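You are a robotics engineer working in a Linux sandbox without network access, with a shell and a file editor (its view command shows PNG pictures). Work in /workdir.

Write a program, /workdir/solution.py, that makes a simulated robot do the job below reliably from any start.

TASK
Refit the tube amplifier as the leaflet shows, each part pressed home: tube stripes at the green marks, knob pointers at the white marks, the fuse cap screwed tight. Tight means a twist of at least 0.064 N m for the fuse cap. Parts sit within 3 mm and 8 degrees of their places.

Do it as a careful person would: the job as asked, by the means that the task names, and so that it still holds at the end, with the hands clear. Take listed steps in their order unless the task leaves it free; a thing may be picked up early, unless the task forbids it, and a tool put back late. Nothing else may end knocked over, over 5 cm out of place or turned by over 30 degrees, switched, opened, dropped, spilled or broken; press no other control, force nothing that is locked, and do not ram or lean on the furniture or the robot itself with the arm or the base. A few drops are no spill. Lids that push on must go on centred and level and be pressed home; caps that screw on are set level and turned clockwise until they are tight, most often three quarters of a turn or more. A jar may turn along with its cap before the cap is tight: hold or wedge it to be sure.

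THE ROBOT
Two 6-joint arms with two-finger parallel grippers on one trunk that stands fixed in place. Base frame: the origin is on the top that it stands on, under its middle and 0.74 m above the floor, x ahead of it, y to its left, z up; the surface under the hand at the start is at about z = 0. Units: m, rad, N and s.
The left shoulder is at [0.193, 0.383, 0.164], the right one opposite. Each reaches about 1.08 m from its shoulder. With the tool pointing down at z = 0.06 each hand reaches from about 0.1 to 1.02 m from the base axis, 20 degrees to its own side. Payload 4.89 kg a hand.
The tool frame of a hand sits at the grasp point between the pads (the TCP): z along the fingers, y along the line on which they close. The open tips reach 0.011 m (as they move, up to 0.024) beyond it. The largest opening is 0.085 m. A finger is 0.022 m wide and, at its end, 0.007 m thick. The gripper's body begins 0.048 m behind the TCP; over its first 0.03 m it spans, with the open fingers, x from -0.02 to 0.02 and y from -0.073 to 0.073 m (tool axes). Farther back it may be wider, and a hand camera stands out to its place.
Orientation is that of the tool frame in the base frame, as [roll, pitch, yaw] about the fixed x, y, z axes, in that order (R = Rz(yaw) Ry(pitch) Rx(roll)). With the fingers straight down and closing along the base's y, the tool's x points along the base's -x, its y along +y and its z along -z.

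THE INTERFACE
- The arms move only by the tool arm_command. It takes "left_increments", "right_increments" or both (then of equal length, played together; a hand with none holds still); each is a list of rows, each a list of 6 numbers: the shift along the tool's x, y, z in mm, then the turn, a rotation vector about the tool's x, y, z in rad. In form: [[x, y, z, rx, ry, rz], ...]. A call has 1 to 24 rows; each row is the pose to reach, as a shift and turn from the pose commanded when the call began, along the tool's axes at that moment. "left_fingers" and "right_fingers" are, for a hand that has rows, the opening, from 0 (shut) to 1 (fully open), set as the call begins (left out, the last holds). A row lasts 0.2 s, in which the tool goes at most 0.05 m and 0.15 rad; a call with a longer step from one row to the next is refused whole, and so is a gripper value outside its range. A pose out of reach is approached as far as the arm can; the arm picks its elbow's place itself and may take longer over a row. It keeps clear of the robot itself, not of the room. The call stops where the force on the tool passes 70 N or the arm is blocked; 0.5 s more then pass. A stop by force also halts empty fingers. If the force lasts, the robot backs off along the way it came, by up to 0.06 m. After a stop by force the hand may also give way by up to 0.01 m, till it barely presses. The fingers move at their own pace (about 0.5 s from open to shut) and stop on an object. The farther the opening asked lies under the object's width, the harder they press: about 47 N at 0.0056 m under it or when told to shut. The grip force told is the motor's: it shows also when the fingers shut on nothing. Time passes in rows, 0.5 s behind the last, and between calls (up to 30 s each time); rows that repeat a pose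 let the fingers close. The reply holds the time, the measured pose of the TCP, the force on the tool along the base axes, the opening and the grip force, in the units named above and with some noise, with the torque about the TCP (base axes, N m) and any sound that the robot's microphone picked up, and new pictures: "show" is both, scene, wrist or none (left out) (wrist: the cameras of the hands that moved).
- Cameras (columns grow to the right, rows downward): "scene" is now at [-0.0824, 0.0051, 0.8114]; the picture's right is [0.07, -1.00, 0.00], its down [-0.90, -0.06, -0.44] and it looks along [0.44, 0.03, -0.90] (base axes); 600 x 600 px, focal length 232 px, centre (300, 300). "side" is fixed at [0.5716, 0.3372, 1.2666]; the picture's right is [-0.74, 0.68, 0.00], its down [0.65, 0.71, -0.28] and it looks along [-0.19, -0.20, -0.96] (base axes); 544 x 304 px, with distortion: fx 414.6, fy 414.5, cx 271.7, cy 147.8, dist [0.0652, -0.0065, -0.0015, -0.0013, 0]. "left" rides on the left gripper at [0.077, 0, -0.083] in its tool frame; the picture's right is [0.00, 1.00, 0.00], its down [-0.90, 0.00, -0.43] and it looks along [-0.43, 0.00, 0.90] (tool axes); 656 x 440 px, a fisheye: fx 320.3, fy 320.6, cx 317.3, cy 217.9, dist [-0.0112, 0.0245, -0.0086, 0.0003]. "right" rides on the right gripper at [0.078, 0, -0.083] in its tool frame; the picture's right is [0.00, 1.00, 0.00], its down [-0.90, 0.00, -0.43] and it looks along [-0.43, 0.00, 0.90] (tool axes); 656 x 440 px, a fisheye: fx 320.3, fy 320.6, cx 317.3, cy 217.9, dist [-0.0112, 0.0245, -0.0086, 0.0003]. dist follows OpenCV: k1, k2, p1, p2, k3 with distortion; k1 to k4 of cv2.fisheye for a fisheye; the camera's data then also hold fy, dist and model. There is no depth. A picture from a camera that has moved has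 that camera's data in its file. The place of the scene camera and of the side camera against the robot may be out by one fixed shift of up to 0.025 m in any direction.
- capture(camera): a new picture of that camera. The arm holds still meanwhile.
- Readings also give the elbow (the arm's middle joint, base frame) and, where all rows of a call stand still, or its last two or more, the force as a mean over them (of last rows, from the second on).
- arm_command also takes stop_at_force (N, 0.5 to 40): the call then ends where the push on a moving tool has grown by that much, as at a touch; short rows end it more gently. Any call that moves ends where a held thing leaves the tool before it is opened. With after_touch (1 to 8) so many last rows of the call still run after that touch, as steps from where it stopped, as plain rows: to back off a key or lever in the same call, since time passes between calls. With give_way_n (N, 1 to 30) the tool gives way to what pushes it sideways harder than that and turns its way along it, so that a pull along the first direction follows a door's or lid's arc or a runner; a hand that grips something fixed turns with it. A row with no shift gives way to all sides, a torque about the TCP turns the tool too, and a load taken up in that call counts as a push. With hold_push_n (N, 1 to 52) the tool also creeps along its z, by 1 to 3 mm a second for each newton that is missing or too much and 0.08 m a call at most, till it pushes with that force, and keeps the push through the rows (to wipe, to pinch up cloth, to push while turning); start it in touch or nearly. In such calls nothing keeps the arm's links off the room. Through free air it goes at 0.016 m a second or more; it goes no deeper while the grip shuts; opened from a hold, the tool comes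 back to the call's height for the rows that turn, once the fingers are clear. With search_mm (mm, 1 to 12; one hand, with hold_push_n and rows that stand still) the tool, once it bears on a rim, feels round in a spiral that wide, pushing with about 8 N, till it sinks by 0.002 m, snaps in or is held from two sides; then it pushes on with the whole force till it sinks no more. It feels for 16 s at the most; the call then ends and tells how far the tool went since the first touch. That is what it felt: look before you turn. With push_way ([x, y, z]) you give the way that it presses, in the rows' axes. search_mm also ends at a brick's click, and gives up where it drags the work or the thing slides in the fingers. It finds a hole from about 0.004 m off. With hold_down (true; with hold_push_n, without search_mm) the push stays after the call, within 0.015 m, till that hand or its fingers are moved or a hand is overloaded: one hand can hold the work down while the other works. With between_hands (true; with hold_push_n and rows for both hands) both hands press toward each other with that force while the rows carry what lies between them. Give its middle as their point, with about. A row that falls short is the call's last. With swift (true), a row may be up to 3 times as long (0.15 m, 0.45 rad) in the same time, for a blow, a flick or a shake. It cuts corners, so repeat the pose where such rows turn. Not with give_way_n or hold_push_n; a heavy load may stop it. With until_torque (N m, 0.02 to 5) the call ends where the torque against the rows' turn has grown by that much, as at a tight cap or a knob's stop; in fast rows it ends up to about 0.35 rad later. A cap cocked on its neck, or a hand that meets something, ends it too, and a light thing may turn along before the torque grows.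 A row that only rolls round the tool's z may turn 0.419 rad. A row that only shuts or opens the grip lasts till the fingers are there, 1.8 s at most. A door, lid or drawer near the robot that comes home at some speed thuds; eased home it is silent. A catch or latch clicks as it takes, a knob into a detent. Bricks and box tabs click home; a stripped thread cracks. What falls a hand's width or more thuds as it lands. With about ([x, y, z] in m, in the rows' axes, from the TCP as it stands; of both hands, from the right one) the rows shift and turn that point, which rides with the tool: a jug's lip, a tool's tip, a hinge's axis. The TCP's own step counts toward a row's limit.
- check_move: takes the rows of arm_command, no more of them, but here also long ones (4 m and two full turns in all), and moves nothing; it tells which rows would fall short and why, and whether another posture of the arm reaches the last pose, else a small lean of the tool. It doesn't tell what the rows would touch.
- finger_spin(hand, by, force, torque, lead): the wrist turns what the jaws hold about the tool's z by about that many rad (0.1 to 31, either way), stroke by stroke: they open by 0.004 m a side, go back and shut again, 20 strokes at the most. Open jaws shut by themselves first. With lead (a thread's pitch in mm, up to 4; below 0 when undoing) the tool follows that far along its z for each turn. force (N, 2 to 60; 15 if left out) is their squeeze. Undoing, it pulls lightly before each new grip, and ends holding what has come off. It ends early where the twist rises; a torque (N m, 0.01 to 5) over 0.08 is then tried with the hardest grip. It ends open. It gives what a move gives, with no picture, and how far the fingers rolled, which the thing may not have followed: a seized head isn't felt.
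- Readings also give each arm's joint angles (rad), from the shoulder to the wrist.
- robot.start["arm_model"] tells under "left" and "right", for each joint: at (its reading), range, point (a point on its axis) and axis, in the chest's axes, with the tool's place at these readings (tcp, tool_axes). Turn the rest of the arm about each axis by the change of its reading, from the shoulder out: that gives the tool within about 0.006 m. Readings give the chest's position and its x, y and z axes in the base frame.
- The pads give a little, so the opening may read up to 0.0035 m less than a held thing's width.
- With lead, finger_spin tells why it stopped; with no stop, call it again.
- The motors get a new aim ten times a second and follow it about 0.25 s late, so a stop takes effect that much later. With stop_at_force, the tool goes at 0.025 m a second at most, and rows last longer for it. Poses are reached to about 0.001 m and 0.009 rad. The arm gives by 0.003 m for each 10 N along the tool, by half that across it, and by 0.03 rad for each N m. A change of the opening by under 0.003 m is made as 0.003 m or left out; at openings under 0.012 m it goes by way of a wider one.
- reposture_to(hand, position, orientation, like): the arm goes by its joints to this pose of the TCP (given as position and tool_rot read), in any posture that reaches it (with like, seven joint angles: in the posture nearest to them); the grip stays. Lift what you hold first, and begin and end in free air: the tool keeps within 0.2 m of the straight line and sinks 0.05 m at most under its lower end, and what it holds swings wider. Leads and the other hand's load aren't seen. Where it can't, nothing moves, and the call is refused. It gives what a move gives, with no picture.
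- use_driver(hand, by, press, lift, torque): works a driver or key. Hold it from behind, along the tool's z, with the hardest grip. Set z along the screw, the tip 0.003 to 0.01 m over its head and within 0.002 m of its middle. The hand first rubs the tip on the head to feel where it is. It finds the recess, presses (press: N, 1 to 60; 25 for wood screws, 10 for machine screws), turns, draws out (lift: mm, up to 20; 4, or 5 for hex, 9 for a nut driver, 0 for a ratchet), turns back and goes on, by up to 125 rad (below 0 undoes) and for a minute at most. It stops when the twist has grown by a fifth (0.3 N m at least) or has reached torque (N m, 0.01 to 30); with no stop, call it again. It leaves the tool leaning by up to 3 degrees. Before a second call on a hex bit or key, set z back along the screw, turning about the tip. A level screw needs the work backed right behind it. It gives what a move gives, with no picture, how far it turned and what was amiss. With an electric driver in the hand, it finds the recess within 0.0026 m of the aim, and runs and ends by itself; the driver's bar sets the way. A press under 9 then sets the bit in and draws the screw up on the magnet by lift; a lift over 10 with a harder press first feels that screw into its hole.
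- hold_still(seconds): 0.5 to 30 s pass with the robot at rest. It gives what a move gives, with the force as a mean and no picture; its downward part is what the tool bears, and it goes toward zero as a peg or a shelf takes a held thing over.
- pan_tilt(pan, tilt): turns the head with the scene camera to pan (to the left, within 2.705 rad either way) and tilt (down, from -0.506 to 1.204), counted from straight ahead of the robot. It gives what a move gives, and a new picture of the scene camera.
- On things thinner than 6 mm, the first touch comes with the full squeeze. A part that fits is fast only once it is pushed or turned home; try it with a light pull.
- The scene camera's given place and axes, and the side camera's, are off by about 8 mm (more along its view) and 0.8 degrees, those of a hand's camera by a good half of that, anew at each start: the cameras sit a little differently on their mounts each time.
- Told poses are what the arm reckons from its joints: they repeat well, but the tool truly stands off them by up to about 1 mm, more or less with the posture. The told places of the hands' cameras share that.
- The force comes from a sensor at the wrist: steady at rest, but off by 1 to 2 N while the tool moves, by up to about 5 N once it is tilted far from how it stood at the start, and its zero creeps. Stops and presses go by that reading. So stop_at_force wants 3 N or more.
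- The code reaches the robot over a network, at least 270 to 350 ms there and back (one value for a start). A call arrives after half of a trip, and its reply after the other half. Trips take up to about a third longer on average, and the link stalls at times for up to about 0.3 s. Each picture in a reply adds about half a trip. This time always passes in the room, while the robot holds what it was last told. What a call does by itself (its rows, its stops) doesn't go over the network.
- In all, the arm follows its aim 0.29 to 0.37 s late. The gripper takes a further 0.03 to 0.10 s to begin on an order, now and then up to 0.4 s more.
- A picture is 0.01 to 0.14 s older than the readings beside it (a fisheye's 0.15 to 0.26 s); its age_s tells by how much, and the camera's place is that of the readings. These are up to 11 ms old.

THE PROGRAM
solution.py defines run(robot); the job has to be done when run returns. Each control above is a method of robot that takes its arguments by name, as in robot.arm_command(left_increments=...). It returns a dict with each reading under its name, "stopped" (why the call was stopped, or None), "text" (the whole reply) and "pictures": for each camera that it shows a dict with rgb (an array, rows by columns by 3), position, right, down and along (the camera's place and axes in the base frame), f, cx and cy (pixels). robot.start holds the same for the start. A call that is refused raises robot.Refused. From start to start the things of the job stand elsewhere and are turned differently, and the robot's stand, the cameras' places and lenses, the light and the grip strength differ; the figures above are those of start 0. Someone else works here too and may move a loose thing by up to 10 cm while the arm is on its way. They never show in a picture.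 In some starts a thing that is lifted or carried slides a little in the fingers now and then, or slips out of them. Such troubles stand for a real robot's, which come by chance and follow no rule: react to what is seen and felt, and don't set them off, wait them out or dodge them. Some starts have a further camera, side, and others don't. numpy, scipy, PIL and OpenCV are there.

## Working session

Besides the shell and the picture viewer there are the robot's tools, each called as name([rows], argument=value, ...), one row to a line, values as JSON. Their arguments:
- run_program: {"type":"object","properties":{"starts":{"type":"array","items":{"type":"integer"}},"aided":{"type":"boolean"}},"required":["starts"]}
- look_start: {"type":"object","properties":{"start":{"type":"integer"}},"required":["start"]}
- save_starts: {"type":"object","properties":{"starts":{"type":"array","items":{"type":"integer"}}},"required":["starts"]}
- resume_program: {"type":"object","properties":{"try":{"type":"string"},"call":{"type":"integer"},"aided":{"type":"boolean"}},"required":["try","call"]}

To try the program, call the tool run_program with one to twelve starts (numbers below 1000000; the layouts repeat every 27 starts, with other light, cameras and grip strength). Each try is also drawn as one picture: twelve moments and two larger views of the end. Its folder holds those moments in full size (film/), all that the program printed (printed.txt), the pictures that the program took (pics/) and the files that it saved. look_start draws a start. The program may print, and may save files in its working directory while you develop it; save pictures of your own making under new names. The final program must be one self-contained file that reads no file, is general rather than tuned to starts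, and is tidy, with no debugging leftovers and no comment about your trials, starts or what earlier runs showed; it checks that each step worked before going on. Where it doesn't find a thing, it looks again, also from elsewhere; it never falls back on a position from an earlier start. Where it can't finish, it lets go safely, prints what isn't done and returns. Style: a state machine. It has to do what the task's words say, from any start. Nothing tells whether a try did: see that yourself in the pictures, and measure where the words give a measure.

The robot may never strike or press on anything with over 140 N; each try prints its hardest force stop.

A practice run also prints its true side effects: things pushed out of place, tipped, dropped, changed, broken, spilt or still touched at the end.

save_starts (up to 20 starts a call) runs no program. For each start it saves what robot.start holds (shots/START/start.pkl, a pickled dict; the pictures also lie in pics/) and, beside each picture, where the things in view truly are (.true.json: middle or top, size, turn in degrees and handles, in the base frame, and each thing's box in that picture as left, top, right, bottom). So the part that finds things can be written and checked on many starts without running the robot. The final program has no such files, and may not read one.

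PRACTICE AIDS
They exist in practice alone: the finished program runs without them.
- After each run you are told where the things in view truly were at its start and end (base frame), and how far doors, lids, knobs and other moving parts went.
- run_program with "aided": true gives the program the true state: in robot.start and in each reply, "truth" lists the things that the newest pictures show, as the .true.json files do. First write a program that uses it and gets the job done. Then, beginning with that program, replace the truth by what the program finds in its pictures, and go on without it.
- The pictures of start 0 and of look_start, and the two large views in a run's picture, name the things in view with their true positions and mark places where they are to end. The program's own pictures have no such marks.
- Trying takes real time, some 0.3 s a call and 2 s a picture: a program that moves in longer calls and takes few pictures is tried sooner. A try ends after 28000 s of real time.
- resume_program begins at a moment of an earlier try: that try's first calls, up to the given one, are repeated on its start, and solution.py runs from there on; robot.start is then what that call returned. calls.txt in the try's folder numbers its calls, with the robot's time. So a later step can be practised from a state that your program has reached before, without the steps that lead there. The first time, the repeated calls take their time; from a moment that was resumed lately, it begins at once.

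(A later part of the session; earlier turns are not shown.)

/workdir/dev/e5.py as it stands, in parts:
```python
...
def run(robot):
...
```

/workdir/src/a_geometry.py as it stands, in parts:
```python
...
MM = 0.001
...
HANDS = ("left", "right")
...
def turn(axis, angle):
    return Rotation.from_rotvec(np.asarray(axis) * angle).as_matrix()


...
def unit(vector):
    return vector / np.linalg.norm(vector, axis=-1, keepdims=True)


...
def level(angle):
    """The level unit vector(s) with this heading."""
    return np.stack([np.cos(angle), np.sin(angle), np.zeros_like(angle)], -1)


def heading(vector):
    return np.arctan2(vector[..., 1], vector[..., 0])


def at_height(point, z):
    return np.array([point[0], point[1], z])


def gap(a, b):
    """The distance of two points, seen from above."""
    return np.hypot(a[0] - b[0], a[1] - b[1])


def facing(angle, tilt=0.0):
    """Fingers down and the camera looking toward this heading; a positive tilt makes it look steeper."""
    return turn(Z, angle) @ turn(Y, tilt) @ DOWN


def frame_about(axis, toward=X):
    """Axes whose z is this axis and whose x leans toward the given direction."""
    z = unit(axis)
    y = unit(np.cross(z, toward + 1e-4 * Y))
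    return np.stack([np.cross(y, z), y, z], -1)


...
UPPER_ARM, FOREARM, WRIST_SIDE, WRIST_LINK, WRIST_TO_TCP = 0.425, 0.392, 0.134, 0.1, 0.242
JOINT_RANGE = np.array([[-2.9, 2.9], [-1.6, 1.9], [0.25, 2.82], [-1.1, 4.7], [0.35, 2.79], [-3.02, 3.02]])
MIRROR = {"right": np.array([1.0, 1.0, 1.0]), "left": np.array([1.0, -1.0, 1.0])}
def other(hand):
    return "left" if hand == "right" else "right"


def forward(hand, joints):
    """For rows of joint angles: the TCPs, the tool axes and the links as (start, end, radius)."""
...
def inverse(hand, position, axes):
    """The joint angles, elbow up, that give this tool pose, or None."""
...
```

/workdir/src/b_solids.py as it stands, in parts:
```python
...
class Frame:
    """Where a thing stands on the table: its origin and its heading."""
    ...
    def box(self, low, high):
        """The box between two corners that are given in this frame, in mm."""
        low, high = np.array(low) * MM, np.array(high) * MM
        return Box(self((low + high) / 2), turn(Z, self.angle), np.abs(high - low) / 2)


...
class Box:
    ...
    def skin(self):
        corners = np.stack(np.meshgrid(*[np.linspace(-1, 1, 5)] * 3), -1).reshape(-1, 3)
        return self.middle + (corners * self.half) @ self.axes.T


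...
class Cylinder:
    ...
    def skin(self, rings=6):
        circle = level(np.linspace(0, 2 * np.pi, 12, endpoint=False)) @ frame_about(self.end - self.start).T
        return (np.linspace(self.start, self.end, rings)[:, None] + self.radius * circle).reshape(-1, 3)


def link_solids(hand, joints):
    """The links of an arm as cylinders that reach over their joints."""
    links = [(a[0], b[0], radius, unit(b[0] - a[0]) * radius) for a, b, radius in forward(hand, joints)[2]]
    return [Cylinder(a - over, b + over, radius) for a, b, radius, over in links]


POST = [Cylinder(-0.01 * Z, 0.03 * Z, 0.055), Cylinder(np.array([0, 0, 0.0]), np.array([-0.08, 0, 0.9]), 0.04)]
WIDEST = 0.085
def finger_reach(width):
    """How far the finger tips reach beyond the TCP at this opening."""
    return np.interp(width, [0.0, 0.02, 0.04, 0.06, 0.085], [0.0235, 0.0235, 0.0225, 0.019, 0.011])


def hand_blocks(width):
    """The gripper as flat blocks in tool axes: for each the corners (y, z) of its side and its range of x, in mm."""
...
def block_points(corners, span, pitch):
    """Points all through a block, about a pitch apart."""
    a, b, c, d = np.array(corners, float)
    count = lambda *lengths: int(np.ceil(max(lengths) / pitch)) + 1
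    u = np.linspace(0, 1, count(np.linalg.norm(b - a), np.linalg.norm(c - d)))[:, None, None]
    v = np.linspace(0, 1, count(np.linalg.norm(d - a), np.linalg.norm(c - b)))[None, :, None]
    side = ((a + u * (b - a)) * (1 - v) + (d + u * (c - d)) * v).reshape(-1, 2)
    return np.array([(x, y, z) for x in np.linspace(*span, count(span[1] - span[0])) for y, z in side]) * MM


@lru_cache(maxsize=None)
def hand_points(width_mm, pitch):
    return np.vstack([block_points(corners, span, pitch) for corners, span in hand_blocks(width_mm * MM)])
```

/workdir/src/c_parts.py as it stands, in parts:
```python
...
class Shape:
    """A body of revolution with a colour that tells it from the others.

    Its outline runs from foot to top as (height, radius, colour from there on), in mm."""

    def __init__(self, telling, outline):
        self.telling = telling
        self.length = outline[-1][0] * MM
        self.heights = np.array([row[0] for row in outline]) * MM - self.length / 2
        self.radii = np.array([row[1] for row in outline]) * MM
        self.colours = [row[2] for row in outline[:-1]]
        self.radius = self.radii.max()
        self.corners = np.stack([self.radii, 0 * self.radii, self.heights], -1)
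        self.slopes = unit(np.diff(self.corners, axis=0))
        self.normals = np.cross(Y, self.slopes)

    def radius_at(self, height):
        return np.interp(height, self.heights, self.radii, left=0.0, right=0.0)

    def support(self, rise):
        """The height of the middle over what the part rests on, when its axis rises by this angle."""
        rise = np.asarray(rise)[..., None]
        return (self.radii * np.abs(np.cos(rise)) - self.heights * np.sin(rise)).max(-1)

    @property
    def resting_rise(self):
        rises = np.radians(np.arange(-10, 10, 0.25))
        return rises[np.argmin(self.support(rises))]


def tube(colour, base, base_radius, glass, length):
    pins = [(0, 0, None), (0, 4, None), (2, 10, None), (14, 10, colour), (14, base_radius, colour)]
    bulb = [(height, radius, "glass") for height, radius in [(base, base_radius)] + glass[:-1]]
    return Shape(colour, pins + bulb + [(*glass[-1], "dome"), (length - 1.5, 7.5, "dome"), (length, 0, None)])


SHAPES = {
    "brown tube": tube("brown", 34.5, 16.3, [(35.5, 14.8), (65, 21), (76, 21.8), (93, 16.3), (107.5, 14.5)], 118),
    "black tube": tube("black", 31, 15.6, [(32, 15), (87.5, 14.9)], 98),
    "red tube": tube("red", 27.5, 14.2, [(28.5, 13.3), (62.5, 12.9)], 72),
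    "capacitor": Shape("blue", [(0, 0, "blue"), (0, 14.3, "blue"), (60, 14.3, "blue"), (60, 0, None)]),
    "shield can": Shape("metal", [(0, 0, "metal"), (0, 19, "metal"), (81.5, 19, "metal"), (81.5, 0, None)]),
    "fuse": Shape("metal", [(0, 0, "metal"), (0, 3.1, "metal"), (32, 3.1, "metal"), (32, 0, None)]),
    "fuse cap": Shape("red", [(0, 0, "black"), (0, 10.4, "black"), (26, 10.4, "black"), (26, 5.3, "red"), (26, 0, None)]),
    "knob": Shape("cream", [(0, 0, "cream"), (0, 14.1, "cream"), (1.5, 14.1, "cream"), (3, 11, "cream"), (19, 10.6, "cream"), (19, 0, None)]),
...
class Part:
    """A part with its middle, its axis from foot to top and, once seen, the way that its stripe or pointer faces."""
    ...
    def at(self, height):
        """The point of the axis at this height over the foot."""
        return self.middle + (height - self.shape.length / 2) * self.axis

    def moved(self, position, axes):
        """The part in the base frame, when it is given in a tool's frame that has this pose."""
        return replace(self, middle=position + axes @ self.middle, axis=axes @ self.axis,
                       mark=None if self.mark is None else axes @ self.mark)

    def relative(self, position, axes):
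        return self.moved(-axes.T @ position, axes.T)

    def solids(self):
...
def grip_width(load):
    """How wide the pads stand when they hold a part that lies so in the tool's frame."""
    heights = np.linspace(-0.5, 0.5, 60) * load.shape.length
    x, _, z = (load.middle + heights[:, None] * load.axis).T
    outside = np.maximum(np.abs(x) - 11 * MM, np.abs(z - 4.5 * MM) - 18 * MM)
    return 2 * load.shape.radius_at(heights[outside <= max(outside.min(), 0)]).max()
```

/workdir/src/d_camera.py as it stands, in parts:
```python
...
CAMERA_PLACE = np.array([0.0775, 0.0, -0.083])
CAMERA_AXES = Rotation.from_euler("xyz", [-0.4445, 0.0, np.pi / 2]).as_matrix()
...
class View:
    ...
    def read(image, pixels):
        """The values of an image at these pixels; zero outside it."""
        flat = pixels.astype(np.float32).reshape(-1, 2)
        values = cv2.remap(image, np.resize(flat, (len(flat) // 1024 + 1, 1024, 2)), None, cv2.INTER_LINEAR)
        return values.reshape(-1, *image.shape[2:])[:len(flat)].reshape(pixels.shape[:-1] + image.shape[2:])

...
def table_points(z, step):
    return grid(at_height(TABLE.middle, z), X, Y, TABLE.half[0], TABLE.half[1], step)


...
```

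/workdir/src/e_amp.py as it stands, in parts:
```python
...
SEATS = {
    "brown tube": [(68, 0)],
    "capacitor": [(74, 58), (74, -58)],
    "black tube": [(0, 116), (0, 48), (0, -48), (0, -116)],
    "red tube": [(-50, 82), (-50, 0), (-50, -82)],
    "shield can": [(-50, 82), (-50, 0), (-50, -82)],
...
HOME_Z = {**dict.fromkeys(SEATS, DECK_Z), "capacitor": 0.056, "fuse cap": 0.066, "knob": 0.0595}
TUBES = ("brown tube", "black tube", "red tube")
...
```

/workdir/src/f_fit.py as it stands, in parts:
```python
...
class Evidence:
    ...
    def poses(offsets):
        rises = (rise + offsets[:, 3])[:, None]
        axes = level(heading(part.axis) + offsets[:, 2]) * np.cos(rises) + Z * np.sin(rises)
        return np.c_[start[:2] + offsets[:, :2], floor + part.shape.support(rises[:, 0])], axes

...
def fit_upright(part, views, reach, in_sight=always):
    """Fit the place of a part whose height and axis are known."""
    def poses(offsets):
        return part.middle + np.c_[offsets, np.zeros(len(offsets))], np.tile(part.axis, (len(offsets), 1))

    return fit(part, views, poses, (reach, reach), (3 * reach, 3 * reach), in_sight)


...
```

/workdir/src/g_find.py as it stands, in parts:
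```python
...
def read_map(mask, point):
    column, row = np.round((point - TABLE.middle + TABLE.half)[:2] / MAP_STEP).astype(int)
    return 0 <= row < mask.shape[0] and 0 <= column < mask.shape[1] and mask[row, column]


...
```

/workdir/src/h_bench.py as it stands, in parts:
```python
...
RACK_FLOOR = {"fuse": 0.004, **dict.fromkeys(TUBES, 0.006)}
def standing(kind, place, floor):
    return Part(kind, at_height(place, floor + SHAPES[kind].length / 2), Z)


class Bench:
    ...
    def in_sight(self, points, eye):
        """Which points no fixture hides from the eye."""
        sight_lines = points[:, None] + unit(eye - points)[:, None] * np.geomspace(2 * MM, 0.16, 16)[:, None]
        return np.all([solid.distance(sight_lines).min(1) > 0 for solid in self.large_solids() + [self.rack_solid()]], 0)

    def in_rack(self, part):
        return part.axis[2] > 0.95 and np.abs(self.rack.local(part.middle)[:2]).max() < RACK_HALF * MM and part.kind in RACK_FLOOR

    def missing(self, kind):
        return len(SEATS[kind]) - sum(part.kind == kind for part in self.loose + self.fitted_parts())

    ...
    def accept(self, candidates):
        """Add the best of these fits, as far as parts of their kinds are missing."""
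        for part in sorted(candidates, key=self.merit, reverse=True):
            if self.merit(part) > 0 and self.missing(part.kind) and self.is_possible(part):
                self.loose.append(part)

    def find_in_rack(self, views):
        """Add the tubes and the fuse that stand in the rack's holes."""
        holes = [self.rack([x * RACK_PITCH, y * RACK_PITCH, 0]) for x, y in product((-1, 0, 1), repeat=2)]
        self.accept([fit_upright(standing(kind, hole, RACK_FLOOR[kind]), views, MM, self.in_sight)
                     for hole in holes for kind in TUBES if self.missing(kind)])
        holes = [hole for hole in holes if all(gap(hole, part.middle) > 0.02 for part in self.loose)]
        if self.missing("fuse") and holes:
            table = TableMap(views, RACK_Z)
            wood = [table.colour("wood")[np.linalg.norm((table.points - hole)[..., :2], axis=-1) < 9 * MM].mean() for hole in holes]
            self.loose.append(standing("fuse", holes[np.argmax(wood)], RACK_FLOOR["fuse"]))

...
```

View /workdir/v/a.png

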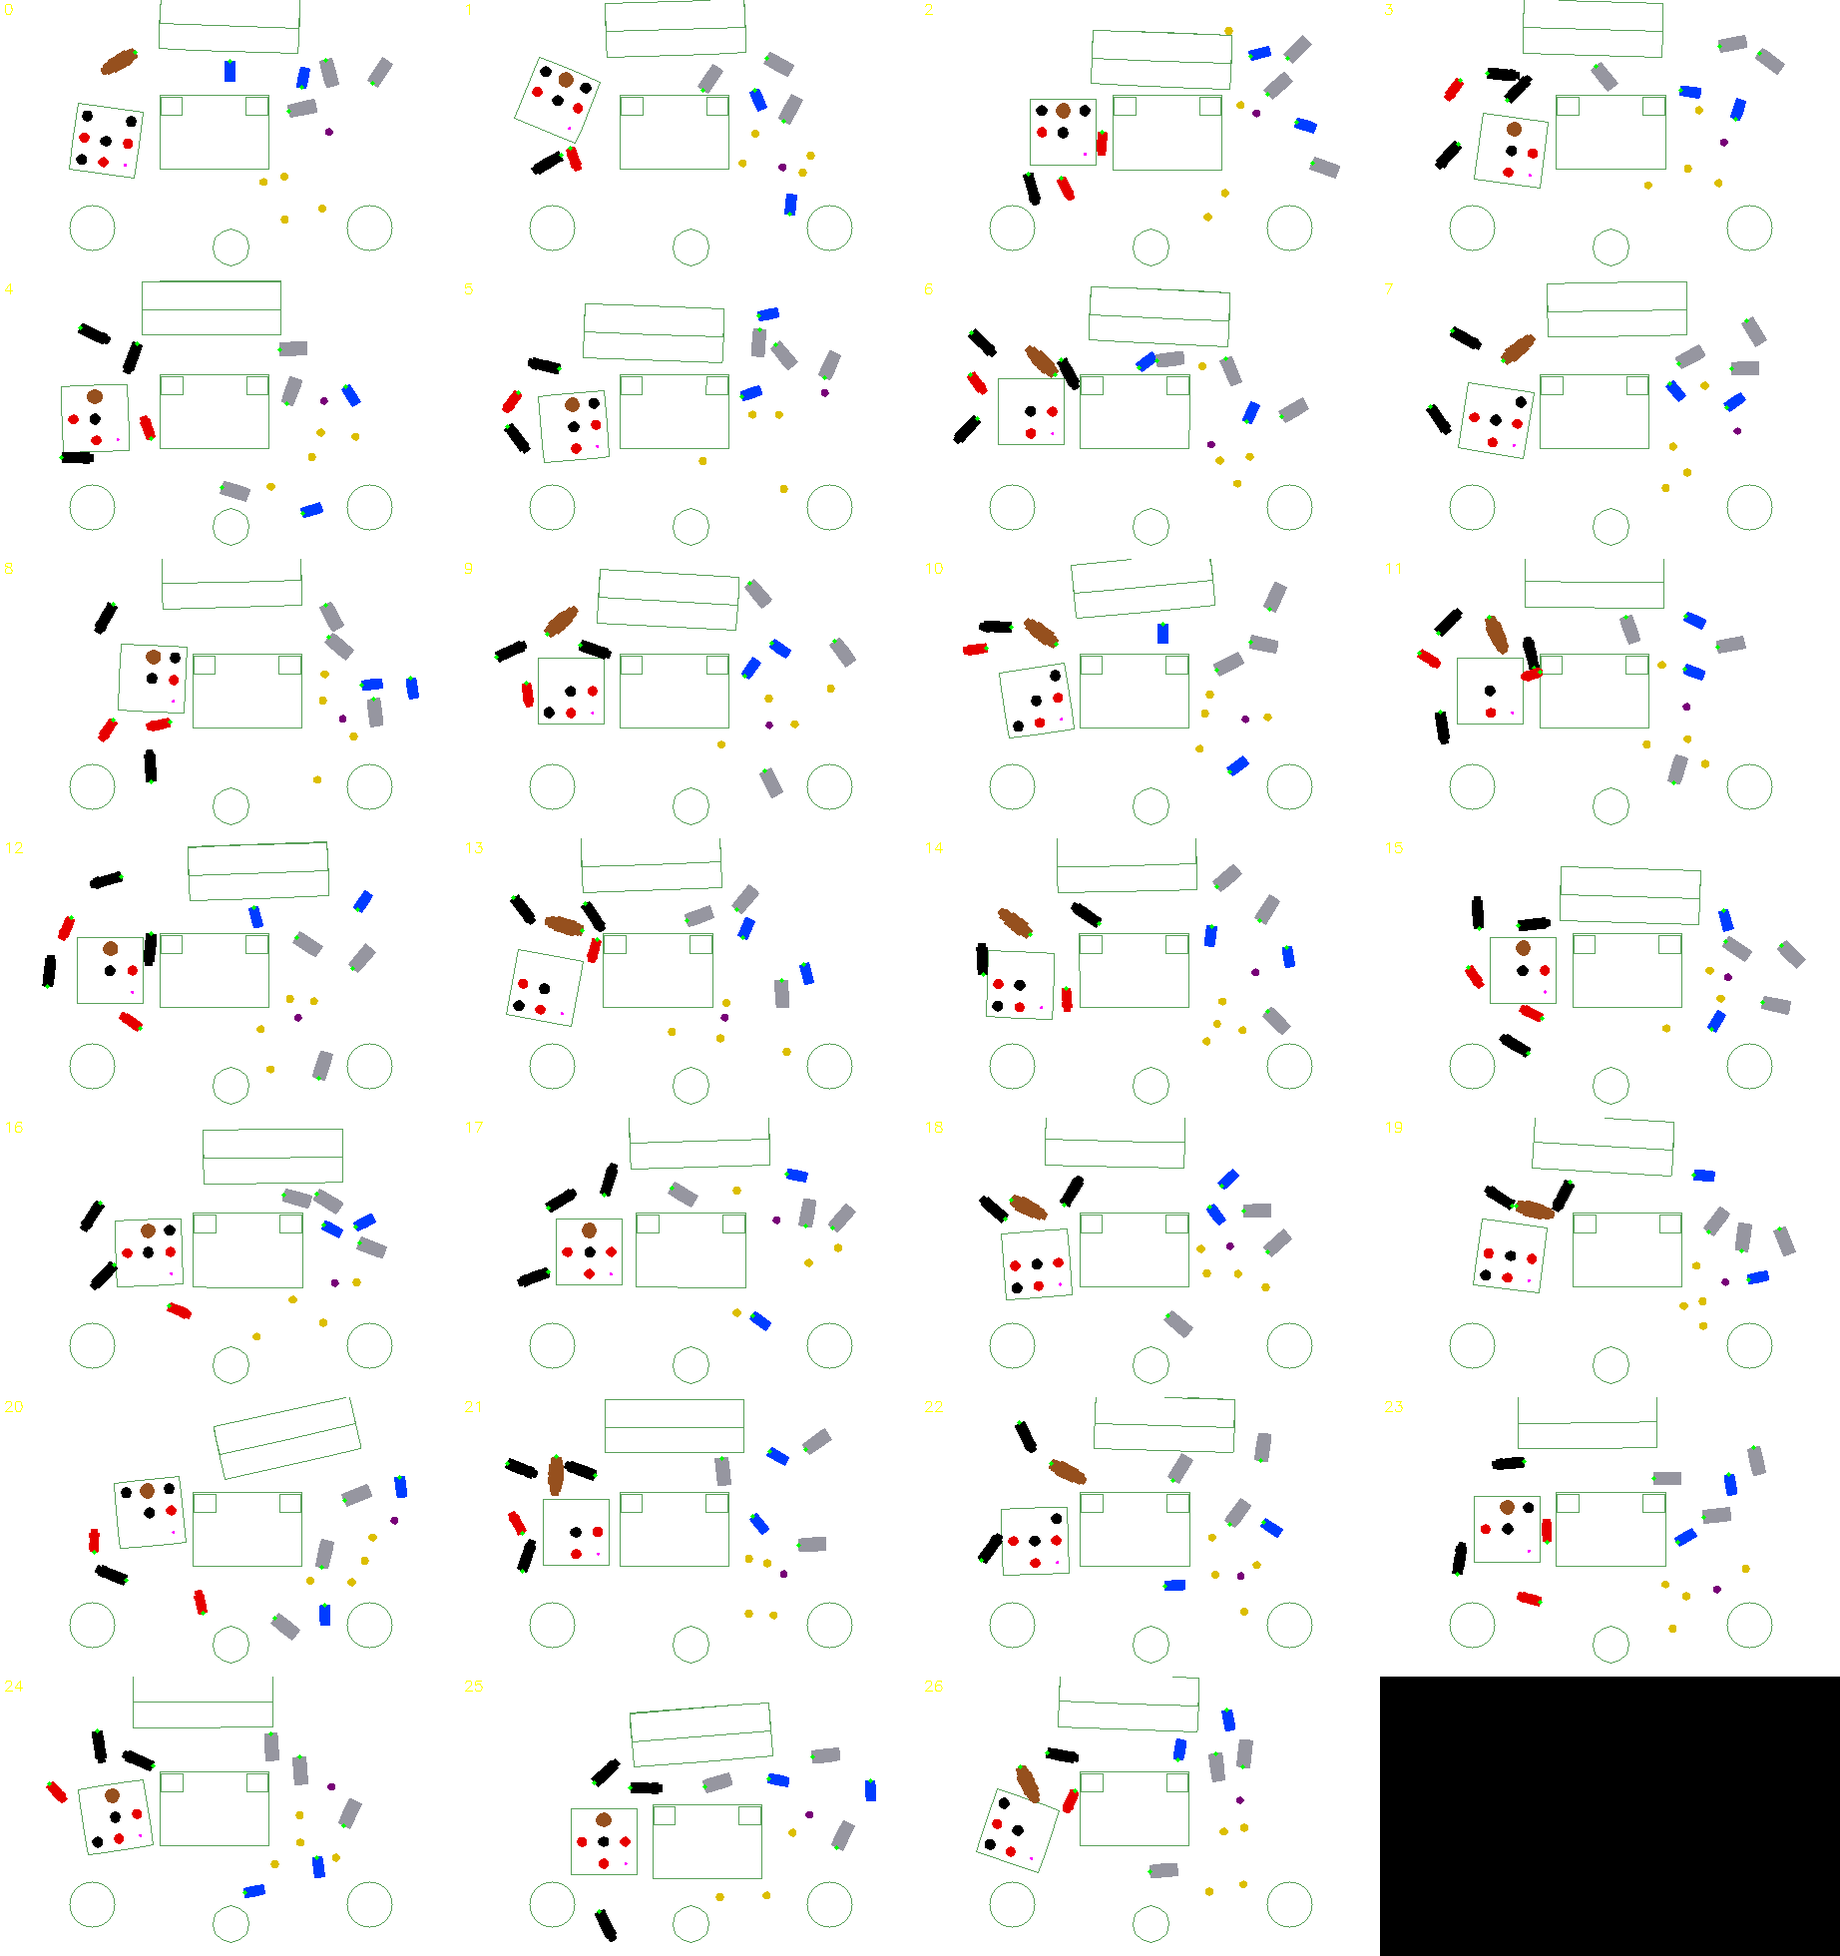

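```bash
cd /workdir; cp -r src bak/src_1; python - <<'EOF'
import re
def sub(f,a,b,n=1):
    s=open(f).read(); assert s.count(a)>=1,(f,a); open(f,'w').write(s.replace(a,b) if n==0 else s.replace(a,b,n))
sub('src/a_geometry.py','[0.25, 2.82]','[0.25, 2.72]')
sub('src/b_solids.py','''    """Points all through a block, about a pitch apart."""''','''    """Points on the faces of a block, about a pitch apart."""''')
sub('src/b_solids.py','''    side = ((a + u * (b - a)) * (1 - v) + (d + u * (c - d)) * v).reshape(-1, 2)
    return np.array([(x, y, z) for x in np.linspace(*span, count(span[1] - span[0])) for y, z in side]) * MM
''','''    side = (a + u * (b - a)) * (1 - v) + (d + u * (c - d)) * v
    rim = np.vstack([side[0], side[-1], side[1:-1, 0], side[1:-1, -1]])
    return np.array([(x, y, z) for x in np.linspace(*span, count(span[1] - span[0]))
                     for y, z in (side.reshape(-1, 2) if x in span else rim)]) * MM
''')
sub('src/b_solids.py','''@lru_cache(maxsize=None)
def hand_points(width_mm, pitch):
    return np.vstack([block_points(corners, span, pitch) for corners, span in hand_blocks(width_mm * MM)])
''','''@lru_cache(maxsize=None)
def hand_points(width_mm, pitch):
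    return np.vstack([block_points(corners, span, pitch) for corners, span in hand_blocks(width_mm * MM)])


@dataclass(frozen=True, eq=False)
class Pose:
    """A hand's TCP, its tool axes and the opening of its fingers."""
    hand: str
    position: np.ndarray
    axes: np.ndarray
    opening: float = WIDEST

    def __call__(self, local):
        return self.position + local @ self.axes.T

    def shifted(self, offset):
        return replace(self, position=self.position + offset)

    def backed(self, distance):
        return self.shifted(-distance * self.axes[:, 2])

    def rolled(self, angle):
        return replace(self, axes=self.axes @ turn(Z, angle))

    def opened(self, spare):
        return replace(self, opening=min(self.opening + spare, WIDEST))

    @cached_property
    def joints(self):
        return inverse(self.hand, self.position, self.axes)

    def points(self, pitch):
        return self(hand_points(round(self.opening / MM), pitch))

    def boxes(self):
        """The gripper as a few boxes."""
        tip, side = finger_reach(self.opening) / MM, self.opening / 2 / MM
        blocks = np.array([[(-11, -side - 16, -16), (11, side + 16, tip)], [(-19, -side - 31, -45), (19, side + 31, tip - 37)],
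                           [(-20, -71, -92), (20, 71, -45)], [(-57, -39, -130), (102, 39, -80)]]) * MM
        return [Box(self((low + high) / 2), self.axes, (high - low) / 2) for low, high in blocks]


def poses_at(hand, joints, opening=WIDEST):
    return [Pose(hand, tcp, axes, opening) for tcp, axes in zip(*forward(hand, joints)[:2])]
''')
sub('src/c_parts.py','''    def moved(self, position, axes):
        """The part in the base frame, when it is given in a tool's frame that has this pose."""
        return replace(self, middle=position + axes @ self.middle, axis=axes @ self.axis,
                       mark=None if self.mark is None else axes @ self.mark)

    def relative(self, position, axes):
        return self.moved(-axes.T @ position, axes.T)
''','''    @property
    def is_upright(self):
        return self.axis[2] > 0.95

    def moved(self, pose):
        """The part in the base frame, when it is given in the frame of a tool with this pose."""
        return replace(self, middle=pose(self.middle), axis=pose.axes @ self.axis,
                       mark=None if self.mark is None else pose.axes @ self.mark)

    def relative(self, pose):
        """The part in the frame of a tool with this pose."""
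        return self.moved(Pose(pose.hand, -pose.axes.T @ pose.position, pose.axes.T))
''')
sub('src/h_bench.py','return part.axis[2] > 0.95 and','return part.is_upright and')
sub('src/h_bench.py','''        holes = [self.rack([x * RACK_PITCH, y * RACK_PITCH, 0]) for x, y in product((-1, 0, 1), repeat=2)]
        self.accept([fit_upright(standing(kind, hole, RACK_FLOOR[kind]), views, MM, self.in_sight)
                     for hole in holes for kind in TUBES if self.missing(kind)])
        holes = [hole for hole in holes if all(gap(hole, part.middle) > 0.02 for part in self.loose)]
''','''        self.accept([fit_upright(standing(kind, hole, RACK_FLOOR[kind]), views, MM, self.in_sight)
                     for hole in self.free_holes() for kind in TUBES if self.missing(kind)])
        holes = self.free_holes()
''')
sub('src/h_bench.py','''    def missing(self, kind):''','''    def free_holes(self):
        holes = [self.rack([x * RACK_PITCH, y * RACK_PITCH, 0]) for x, y in product((-1, 0, 1), repeat=2)]
        return [hole for hole in holes if all(gap(hole, part.middle) > 0.02 for part in self.loose)]

    def seat(self, kind, z):
        """The point at this height over the next free seat of a kind."""
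        x, y = SEATS[kind][sum(fitted == kind for fitted, _ in self.fitted)]
        return self.amplifier([x * MM, y * MM, z])

    def missing(self, kind):''')
EOF
cat > src/i_room.py <<'EOF'


# ---------------------------------------------------------------- room to move

REST_POSTURES = [np.array([pan, lift, elbow, lift + elbow, np.pi / 2, 0.0])
                 for pan, lift, elbow in ((-0.9, -0.25, 1.65), (-1.7, -0.1, 1.5), (-2.6, 0.1, 1.3))]
TRAVEL_MARGIN, LINK_MARGIN, SELF_MARGIN = 0.022, 0.008, 0.005


class Obstacles:
    def __init__(self, solids):
        self.solids = solids
        skins = [solid.skin() for solid in solids]
        self.low = np.array([skin.min(0) for skin in skins]) - 2 * MM
        self.high = np.array([skin.max(0) for skin in skins]) + 2 * MM

    def distances(self, points, enough):
        """How far each point is from the nearest solid, or enough if it is farther."""
        flat = points.reshape(-1, 3).T.copy()
        distances = np.full(flat.shape[1], float(enough))
        low, high = self.low - enough, self.high + enough
        for k in np.flatnonzero(((flat.min(1) < high) & (flat.max(1) > low)).all(1)):
            near = ((flat > low[k, :, None]) & (flat < high[k, :, None])).all(0)
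            if near.any():
                distances[near] = np.minimum(distances[near], self.solids[k].distance(flat.T[near]))
        return distances.reshape(points.shape[:-1])

    def room(self, points, enough):
        return self.distances(points, enough).min()

    def link_room(self, hand, joints, enough):
        """For rows of joint angles, how near the arm's links come, less their margin."""
        rooms = [self.distances(np.linspace(start, end, count), enough + radius + LINK_MARGIN).min(0) - radius - LINK_MARGIN
                 for (start, end, radius), count in zip(forward(hand, joints)[2], (10, 4, 10, 4, 4, 4))]
        return np.min(rooms, 0)


def carried_points(opening, load=None):
    """Points of the gripper and its load, in tool axes."""
    return np.vstack([hand_points(round(opening / MM), 20)] + [solid.skin(3) for solid in (load.solids() if load else [])])


def self_room(hand, joints):
    """For rows of joint angles, how near the wrist and the gripper come to the arm's own upper arm and shoulder."""
    tcps, axes, links = forward(hand, joints)
    balls = [(hand_points(round(WIDEST / MM), 45) @ axes.transpose(0, 2, 1) + tcps[:, None], 0.0)]
    balls += [(np.linspace(start, end, 4, axis=1), radius) for start, end, radius in links[3:6]]
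    room = np.inf
    for (points, thickness), (start, end, radius) in product(balls, (links[0], links[6], links[7])):
        along, offsets = (end - start)[:, None], points - start[:, None]
        share = np.clip((offsets * along).sum(-1, keepdims=True) / (along ** 2).sum(-1, keepdims=True), 0, 1)
        room = np.minimum(room, np.linalg.norm(offsets - share * along, axis=-1).min(1) - radius - thickness)
    return room


def sweep(start, end, step):
    """Rows of joint angles on the straight line between two postures."""
    return np.linspace(start, end, int(np.abs((end - start) * (1, 1, 1, 0.6, 0.6, 0.3)).max() / step) + 2)


def find_route(hand, start, goal, points, obstacles):
    """Waypoints in joint space that keep the arm and these points of its tool clear, or None."""
    def room(joints):
        tcps, axes, _ = forward(hand, joints)
        tool = obstacles.distances(tcps[:, None] + points @ axes.transpose(0, 2, 1), TRAVEL_MARGIN).min(1)
        return np.min([tool, obstacles.link_room(hand, joints, TRAVEL_MARGIN), self_room(hand, joints) + TRAVEL_MARGIN - SELF_MARGIN], 0)

    def is_clear(*waypoints):
        joints = np.vstack([sweep(a, b, 0.04) for a, b in zip(waypoints, waypoints[1:])])
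        needed = [end_room - 2 * MM + 0.02 * np.abs(joints - end)[:, :4].max(1) for end, end_room in zip((start, goal), ends)]
        needed = np.minimum(np.minimum(*needed), TRAVEL_MARGIN - 2 * MM)
        return all((room(joints[rows]) >= needed[rows]).all() for rows in (slice(None, None, 5), slice(None)))

    def raised(joints, z):
        pose = poses_at(hand, joints)[0]
        lifted = pose.shifted(max(z - pose.position[2], 0) * Z).joints
        return joints if lifted is None else lifted

    ends = room(np.array([start, goal]))
    for z in (0.0, 0.16, 0.24, 0.32, 0.4):
        first, last = raised(start, z), raised(goal, z)
        for waypoints in ([start, first, goal], [start, last, goal], [start, first, last, goal]):
            if is_clear(*waypoints):
                return waypoints
    first, last = (next(raised(end, z) for z in (0.32, 0.24, 0.16, 0.0) if not z or is_clear(end, raised(end, z))) for end in (start, goal))
    random = np.random.default_rng(0)
    for spread in np.linspace(0.1, 0.9, 200):
        via = np.clip(first + (last - first) * random.random(6) + spread * random.normal(size=6) * (1, 1, 1, 0.5, 0.5, 1), *JOINT_RANGE.T)
        if is_clear(via, via) and is_clear(first, via) and is_clear(via, last):
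            return [start, first, via, last, goal]
    return None
EOF
cat > src/j_plan.py <<'EOF'


# ---------------------------------------------------------------- planning

# How far over a part's foot the TCP lies when the part hangs from the fingers, and where they may take it from the side.
TOP_GRIP = {"brown tube": 0.084, "black tube": 0.088, "red tube": 0.068, "capacitor": 0.062, "shield can": 0.077,
            "fuse": 0.041, "fuse cap": 0.0355, "knob": 0.03}
SIDE_GRIPS = {"brown tube": (25, 45, 70), "black tube": (42, 34, 26, 50, 58, 66, 74, 82), "red tube": (22, 30, 38, 46, 54),
              "capacitor": (16, 10, 22, 30, 38, 46, 52), "shield can": (28, 20, 12, 36, 46, 56, 68)}
MARK_HEADING = {"knob": 0.0, **dict.fromkeys(TUBES, np.pi)}
STRIPE_IN_VIEW = np.radians(50)
SPARES = (16 * MM, 11 * MM, 7 * MM)
RELEASE_SPARE, APPROACH, STAND_OFF = 7 * MM, 0.04, 0.06
ROOMY, TIGHT, DETOUR = 6 * MM, 1.2 * MM, 5.0
MEETING_PLACES = np.array([(0.31, 0.0, 0.31), (0.27, 0.0, 0.33), (0.35, 0.0, 0.35)])
FLOOR = Frame(np.zeros(3), 0.0).box((-1000, -1500, -100), (1500, 1500, -3))
UNSURVEYED = [Frame(np.zeros(3), 0.0).box(*corners) for corners in (((150, -700, 0), (900, 700, 190)), ((610, -700, 0), (900, 700, 280)))]


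def cheapest(options, extra_cost):
    """Of pairs (cost, option), the option that costs least once its extra cost is added, and that total."""
    best, least = None, np.inf
    for cost, option in sorted(options, key=lambda pair: pair[0]):
        if cost >= least:
            break
        total = cost + extra_cost(option)
        if total < least:
            best, least = option, total
    return best, least


def crowding(obstacles, *poses):
    """What it costs to bring a gripper so near to the obstacles; infinite where it would touch them."""
    for pitch, pose in product((20, 7), poses):
        if obstacles.room(pose.points(pitch), TIGHT) < TIGHT:
            return np.inf
    return 3 * (1 - min(obstacles.room(pose.points(7), ROOMY) for pose in poses) / ROOMY) ** 2


def hangs(load):
    """Whether a load points out of the fingers, foot first."""
    return load.axis[2] < -0.9


def stripe_in_view(load):
    return load.mark is not None and abs(heading(load.mark)) < STRIPE_IN_VIEW


def top_grip(hand, part, toward, spare=0.0):
    """A grip along a part's axis, with the camera on the side toward this direction."""
    pose = Pose(hand, part.at(TOP_GRIP[part.kind]), frame_about(-part.axis, toward))
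    return replace(pose, opening=grip_width(part.relative(pose)) + spare)


def placing(hand, load, foot, angle):
    """The pose that holds a load upright with its foot at this point and its mark, or else the camera, toward this heading."""
    axes = turn(Z, angle) @ frame_about(load.axis, X if load.mark is None else load.mark).T
    return Pose(hand, foot - axes @ load.at(0.0), axes, grip_width(load))


def top_grips(part):
    """Ways to grip a standing part, each with its cost."""
    best = np.pi if part.mark is None else heading(part.mark) + np.pi - MARK_HEADING[part.kind]
    return [(0.4 * abs(off) + 0.4 * rank, top_grip(hand, part, level(best + off), spare))
            for hand, off, (rank, spare) in product(HANDS, np.radians(np.arange(-180, 180, 7.5)), enumerate(SPARES))]


def side_grips(part):
    """Ways to grip a lying part, each with its cost.  The camera is best on the side of the foot."""
    grips = []
    for (order, height), flip, tilt, lean in product(enumerate(SIDE_GRIPS[part.kind]), (0, 1), np.radians([0, 15, -15, 30, -30, 45, -45]),
                                                     np.radians([0, 7, -7, 14, -14])):
        pose = Pose(None, part.at(height * MM), turn(part.axis, lean) @ facing(heading(part.axis) + flip * np.pi, tilt))
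        width = grip_width(part.relative(pose.backed(0.01)))
        for rank, spare in enumerate(SPARES):
            lowest = pose(np.array(list(product((-11 * MM, 11 * MM), (width + spare) / 2 * np.array([-1, 1]) + (-7 * MM, 7 * MM), [finger_reach(width)]))))
            depth = max(6 * MM, (3.2 * MM - lowest[:, 2].min()) / -pose.axes[2, 2])
            if depth < 17.5 * MM:
                cost = 0.1 * order + 0.8 * flip + abs(tilt) + 3 * abs(lean) + 0.4 * rank
                grips += [(cost, replace(pose.backed(depth), hand=hand, opening=width + spare)) for hand in HANDS]
    return grips


def meeting(part_kind, side_hand, place):
    """How a part lies while it passes between the hands, and the way that the hand at its side points."""
    toward = -MIRROR[side_hand][1] * Y
    axis = unit(toward + Z)
    return Part(part_kind, place - SHAPES[part_kind].length / 2 * axis, axis), unit(toward - Z)


def can_take_over(load):
    """Whether a grip from the side leaves the other hand room at the part's top."""
    holder, taker = Pose(None, np.zeros(3), np.eye(3), grip_width(load) + RELEASE_SPARE), top_grip(None, load, Z, SPARES[0])
    return crowding(Obstacles(holder.boxes()), taker, taker.backed(APPROACH)) < 1


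class Planner:
    """Chooses poses for the hands that the arms can reach and that keep clear of what is on the bench."""

    def __init__(self, bench):
        self.bench, self.out_of_reach = bench, []
        self.resting = {hand: [Obstacles(link_solids(hand, joints) + poses_at(hand, joints)[0].boxes()) for joints in REST_POSTURES] for hand in HANDS}

    def solids(self, leave_out=None):
        if self.bench.rack is None:
            return UNSURVEYED + POST + [FLOOR]
        return self.bench.solids(leave_out) + [FLOOR, self.bench.amplifier.box((450, -1500, 0), (600, 1500, 1500))]

    def obstacles(self, leave_out=None):
        return Obstacles(self.solids(leave_out))

    def clear_rests(self, *poses):
        """The rest postures in which the other arm keeps clear of these poses."""
        hand, joints = poses[0].hand, np.array([pose.joints for pose in poses])
        points = np.array([pose.points(20) for pose in poses])
        return (posture for posture, arm in zip(REST_POSTURES, self.resting[other(hand)])
                if min(arm.room(points, 1.0), arm.link_room(hand, joints, 1.0).min()) > TRAVEL_MARGIN)

    def can_reach(self, obstacles, *poses):
        if any(pose.joints is None for pose in poses):
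            return False
        hand, joints = poses[0].hand, np.array([pose.joints for pose in poses])
        return (all(failed.hand != hand or np.abs(joints - failed.joints).max(1).min() > 0.25 for failed in self.out_of_reach)
                and self_room(hand, joints).min() > SELF_MARGIN and obstacles.link_room(hand, joints, ROOMY).min() > 0
                and any(True for _ in self.clear_rests(*poses)))

    def cost(self, obstacles, *poses):
        """What it costs to go to these poses of one hand; infinite where it can't."""
        if poses[0].joints is None:
            return np.inf
        cost = crowding(obstacles, *poses)
        if cost == np.inf or not self.can_reach(obstacles, *poses, poses[-1].shifted(0.05 * Z)):
            return np.inf
        return cost + max(0.0, 1.5 * poses[0].position[1] * -MIRROR[poses[0].hand][1] * -1)

    def lifted(self, pose, load):
        """The lowest pose over this one from which the hand can travel."""
        obstacles, points = self.obstacles(), carried_points(pose.opening, load)
        for _ in range(12):
            higher = pose.shifted(0.02 * Z)
            if obstacles.room(pose(points), 1.5 * TRAVEL_MARGIN) > TRAVEL_MARGIN or higher.joints is None:
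                break
            pose = higher
        return pose

    def viewpoint(self, part, angle, tilt, in_sight):
        """A pose from which a camera looks closely at a part, about toward this heading, or None."""
        obstacles, options = self.obstacles(), []
        for hand, off, distance, steeper in product(HANDS, np.radians(np.arange(-180, 180, 20)), (0.18, 0.22, 0.27, 0.33), (0.0, 0.25)):
            axes = facing(angle + off, tilt + steeper)
            pose = Pose(hand, part.middle - axes @ (CAMERA_PLACE + distance * CAMERA_AXES[:, 2]), axes)
            options.append((abs(off) + 6 * distance + steeper, pose))
        targets = np.array([part.at(share * part.shape.length) for share in (0.2, 0.5, 0.8)]) + 0.5 * part.shape.radius * Z

        def extra_cost(pose):
            if obstacles.room(pose.points(20), 0.016) < 0.015:
                return np.inf
            return self.cost(obstacles, pose) + 2 * (1 - in_sight(targets, pose(CAMERA_PLACE)).mean())

        return cheapest(options, extra_cost)[0]

    def grip(self, part, leave_out):
        """The best grip on a loose part, or None, and its cost.  A grip that doesn't lead on to the seat costs a detour."""
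        obstacles = self.obstacles(leave_out)

        def extra_cost(pose):
            cost, load = self.cost(obstacles, pose, pose.backed(APPROACH / 2), pose.backed(APPROACH)), part.relative(pose)
            if cost == np.inf or (self.seating(pose.hand, load, obstacles) if hangs(load) else can_take_over(load)):
                return cost
            return cost + DETOUR

        return cheapest(top_grips(part) if part.is_upright else side_grips(part), extra_cost)

    def seating_cost(self, hand, load, angle, obstacles):
        pose = placing(hand, load, self.bench.seat(load.kind, HOME_Z[load.kind]), angle).opened(RELEASE_SPARE)
        return self.cost(obstacles, pose, pose.shifted(0.05 * Z))

    def seating(self, hand, load, obstacles):
        """The headings for placing a load on its seat, or an empty list.  A cap has several, through which it turns clockwise."""
        ahead = self.bench.amplifier.angle
        if load.kind == "fuse cap":
            angles = ahead - np.radians(np.arange(0, 360, 5))
            free = np.tile([self.seating_cost(hand, load, angle, obstacles) < 1.5 for angle in angles], 2)
            runs = ndimage.find_objects(ndimage.label(free)[0])
            longest = max(runs, key=lambda run: min(free[run].sum(), 20) + np.cos(angles[run[0].start % 72] - ahead - np.pi), default=slice(0))
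            return list(np.tile(angles, 2)[longest][:24]) if free[longest].sum() > 3 else []
        if load.mark is None:
            options = [(0.5 * abs(off), ahead + np.pi + off) for off in np.radians(np.arange(-180, 180, 10))]
        else:
            options = [(0.0, ahead + MARK_HEADING[load.kind])] if load.kind == "knob" or stripe_in_view(load) else []
        best = cheapest(options, lambda angle: self.seating_cost(hand, load, angle, obstacles))[0]
        return [] if best is None else [best]

    def handover(self, kind, side_hand, side_load=None, top_load=None):
        """The poses of the hand at a part's side and of the hand at its top, when the one that has the load holds it out."""
        obstacles = self.obstacles()
        for place in MEETING_PLACES:
            part, way = meeting(kind, side_hand, place)
            side = Pose(side_hand, part.at(SIDE_GRIPS[kind][0] * MM) - 6 * MM * way, frame_about(way, -part.axis))
            side, top = replace(side, opening=grip_width(part.relative(side)) + SPARES[0]), top_grip(other(side_hand), part, way, SPARES[0])
            if side_load:
                axes = frame_about(part.axis, way) @ frame_about(side_load.axis, Z).T
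                side = Pose(side_hand, part.middle - axes @ side_load.middle, axes, grip_width(side_load))
            if top_load:
                axes = frame_about(part.axis, way) @ frame_about(top_load.axis, X).T
                top = Pose(top.hand, part.middle - axes @ top_load.middle, axes, grip_width(top_load))
            if all(self.can_reach(obstacles, pose, pose.backed(STAND_OFF)) and crowding(obstacles, pose) == 0 for pose in (side, top)):
                return side, top
        return None, None

    def taking(self, holder, part, toward):
        """The grip on the top of a part that the holder holds out, with the camera as near to this side as there is room for."""
        obstacles = Obstacles(holder.opened(RELEASE_SPARE).boxes() + link_solids(holder.hand, holder.joints))
        best = top_grip(other(holder.hand), part, toward, SPARES[0])
        options = [(abs(off), best.rolled(off)) for off in np.radians(np.arange(-180, 180, 10))]

        def extra_cost(pose):
            way = [pose.backed(share * STAND_OFF) for share in (0, 0.5, 1)]
            return crowding(obstacles, *way) if self.can_reach(obstacles, *way) else np.inf

        return cheapest(options, extra_cost)[0]

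    def setting_down(self, hand, load):
        """A pose that puts a load in a free hole of the rack or on a bare patch of the table, or None."""
        bench, obstacles, shape = self.bench, self.obstacles(), load.shape
        if hangs(load) and load.kind in RACK_FLOOR:
            places = [(0.0, standing(load.kind, hole, RACK_FLOOR[load.kind]).middle) for hole in bench.free_holes()]
        else:
            points = table_points(0.02, MAP_STEP)[::12, ::12]
            bare = (ndimage.distance_transform_edt(bench.bare & bench.top) * MAP_STEP)[::12, ::12]
            room = np.minimum(Obstacles(bench.solids()).distances(points, 0.12), bare + 0.03)
            height = shape.length / 2 if hangs(load) else shape.support(shape.resting_rise)
            places = [(20 * (0.12 - clear) + 2 * gap(point, (0.35, 0)), at_height(point, height))
                      for point, clear in zip(points.reshape(-1, 3), room.ravel()) if clear > shape.length / 2 + 0.02]
        options = []
        for (cost, middle), angle in product(sorted(places, key=lambda pair: pair[0])[:150], np.radians(np.arange(-180, 180, 45))):
            axis = Z if hangs(load) else turn(np.cross(level(angle), Z), shape.resting_rise) @ level(angle)
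            axes = frame_about(axis, level(angle + np.pi) if hangs(load) else -Z) @ frame_about(load.axis, X if hangs(load) else Z).T
            options.append((cost + 0.1 * abs(angle), Pose(hand, middle - axes @ load.middle, axes, grip_width(load))))
        return cheapest(options, lambda pose: self.cost(obstacles, pose.opened(SPARES[0]), pose.opened(SPARES[0]).backed(APPROACH)))[0]

    def nudge(self, part):
        """The first and last pose of shut fingers that push a lying part lengthwise to where it can be gripped, or None."""
        obstacles = self.obstacles(part)
        body = np.vstack([solid.skin() for solid in part.solids()])
        for distance, end in product(np.arange(0.02, 0.17, 0.02), (-1, 1)):
            way = level(heading(end * part.axis))
            passed = body + np.linspace(0, distance, 9)[:, None, None] * way
            pushed = replace(part, middle=part.middle + distance * way)
            if obstacles.room(passed[passed[..., 2] > 2 * MM], MM) < -3 * MM or not read_map(self.bench.top, pushed.middle):
                continue
            behind = at_height(part.middle - (part.shape.length / 2 + 0.019) * way, 8 * MM)
            options = [(2 * abs(lean) + abs(rake), Pose(hand, behind, turn(np.cross(Z, way), rake) @ facing(heading(way) + side, lean), 0.0).backed(finger_reach(0.0)))
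                       for hand, side, lean, rake in product(HANDS, (np.pi / 2, -np.pi / 2), np.radians(np.arange(-30, 31, 6)), np.radians([0, -15, -30]))]
            stroke = lambda first: [first.shifted(share * (distance + 0.01) * way) for share in np.linspace(0, 1, 5)]
            first = cheapest(options, lambda pose: self.cost(obstacles, *stroke(pose)))[0]
            if first and self.grip(pushed, part)[0]:
                return first, stroke(first)[-1], pushed
        return None
EOF
git mv 2>/dev/null; mv src/j_arms.py src/k_arms.py
sed -i 's/return cost + max(0.0, 1.5 \* poses\[0\].position\[1\] \* -MIRROR\[poses\[0\].hand\]\[1\] \* -1)/return cost + max(0.0, 1.5 * (poses[0].position * MIRROR[poses[0].hand])[1])/' src/j_plan.py
cat > dev/t20.py <<'EOF'
from lib import *
from multiprocessing import Pool
def desc(pose,part):
    l=part.relative(pose); return f"{pose.hand[0]} hd{np.degrees(heading(-pose.axes[:,0])):.0f} tilt{np.degrees(np.arccos(-pose.axes[2,2])):.0f} sp{(pose.opening-grip_width(l))*1000:.0f} h{(l.shape.length/2-l.middle@l.axis)*1000:.0f}"
def one(s):
    b=bench(s); P=Planner(b); out=[]; rnd=np.random.default_rng(s); t0=time.process_time()
    for p in b.loose:
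        if p.kind=='knob': p.mark=level(rnd.uniform(-3.14,3.14))
        if p.kind in TUBES and p.is_upright: p.mark=level(np.pi+rnd.uniform(-.78,.78))
    for kind in SEATS:
        for seat in SEATS[kind]:
            t=time.process_time(); C=[p for p in b.loose if p.kind==kind]; best=None
            for p in C:
                g,c=P.grip(p,p)
                if best is None or c<best[1]: best=(g,c,p)
                if c<1.5: break
            if best:
                g,c,p=best
                if g is None:
                    n=P.nudge(p); out.append(f'{kind} {np.round(p.middle*1000)} NOGRIP nudge '+(f'{np.round((n[2].middle-p.middle)*1000)} {n[0].hand} {np.round(n[0].axes[:,2],2)}' if n else 'NONE')+f' t{time.process_time()-t:.0f}')
                elif c>2: out.append(f'{kind} {np.round(p.middle*1000)} c{c:.1f} {desc(g,p)} t{time.process_time()-t:.0f}')
                b.loose.remove(p)
            b.fitted.append((kind,seat))
    print(s,f'{time.process_time()-t0:.0f}s',' | '.join(out),flush=True)
if __name__=='__main__':
    Pool(2).map(one,[int(a) for a in sys.argv[1:]] or range(27),1)
EOF
cd dev; export OMP_NUM_THREADS=1 OPENBLAS_NUM_THREADS=1; time python t20.py 0 2
```

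```text
0 11s black tube [268. 454.  55.] NOGRIP nudge NONE t0 | fuse [250. 322.  20.] c7.1 r hd-0 tilt0 sp16 h41 t4 | knob [  85. -163.   10.] NOGRIP nudge [20.  0.  0.] right [-0.   -0.1  -0.99] t1
2 14s black tube [177. 361.  16.] c2.4 r hd-163 tilt17 sp11 h46 t4 | red tube [314. 149.  14.] NOGRIP nudge [-80.   4.   0.] left [-0.01 -0.1  -0.99] t2 | fuse [283. 200.  20.] c6.6 l hd-0 tilt0 sp16 h41 t6 | knob [ 658. -236.   10.] NOGRIP nudge NONE t0
real	0m14.435s
user	0m24.766s
sys	0m0.142s
```

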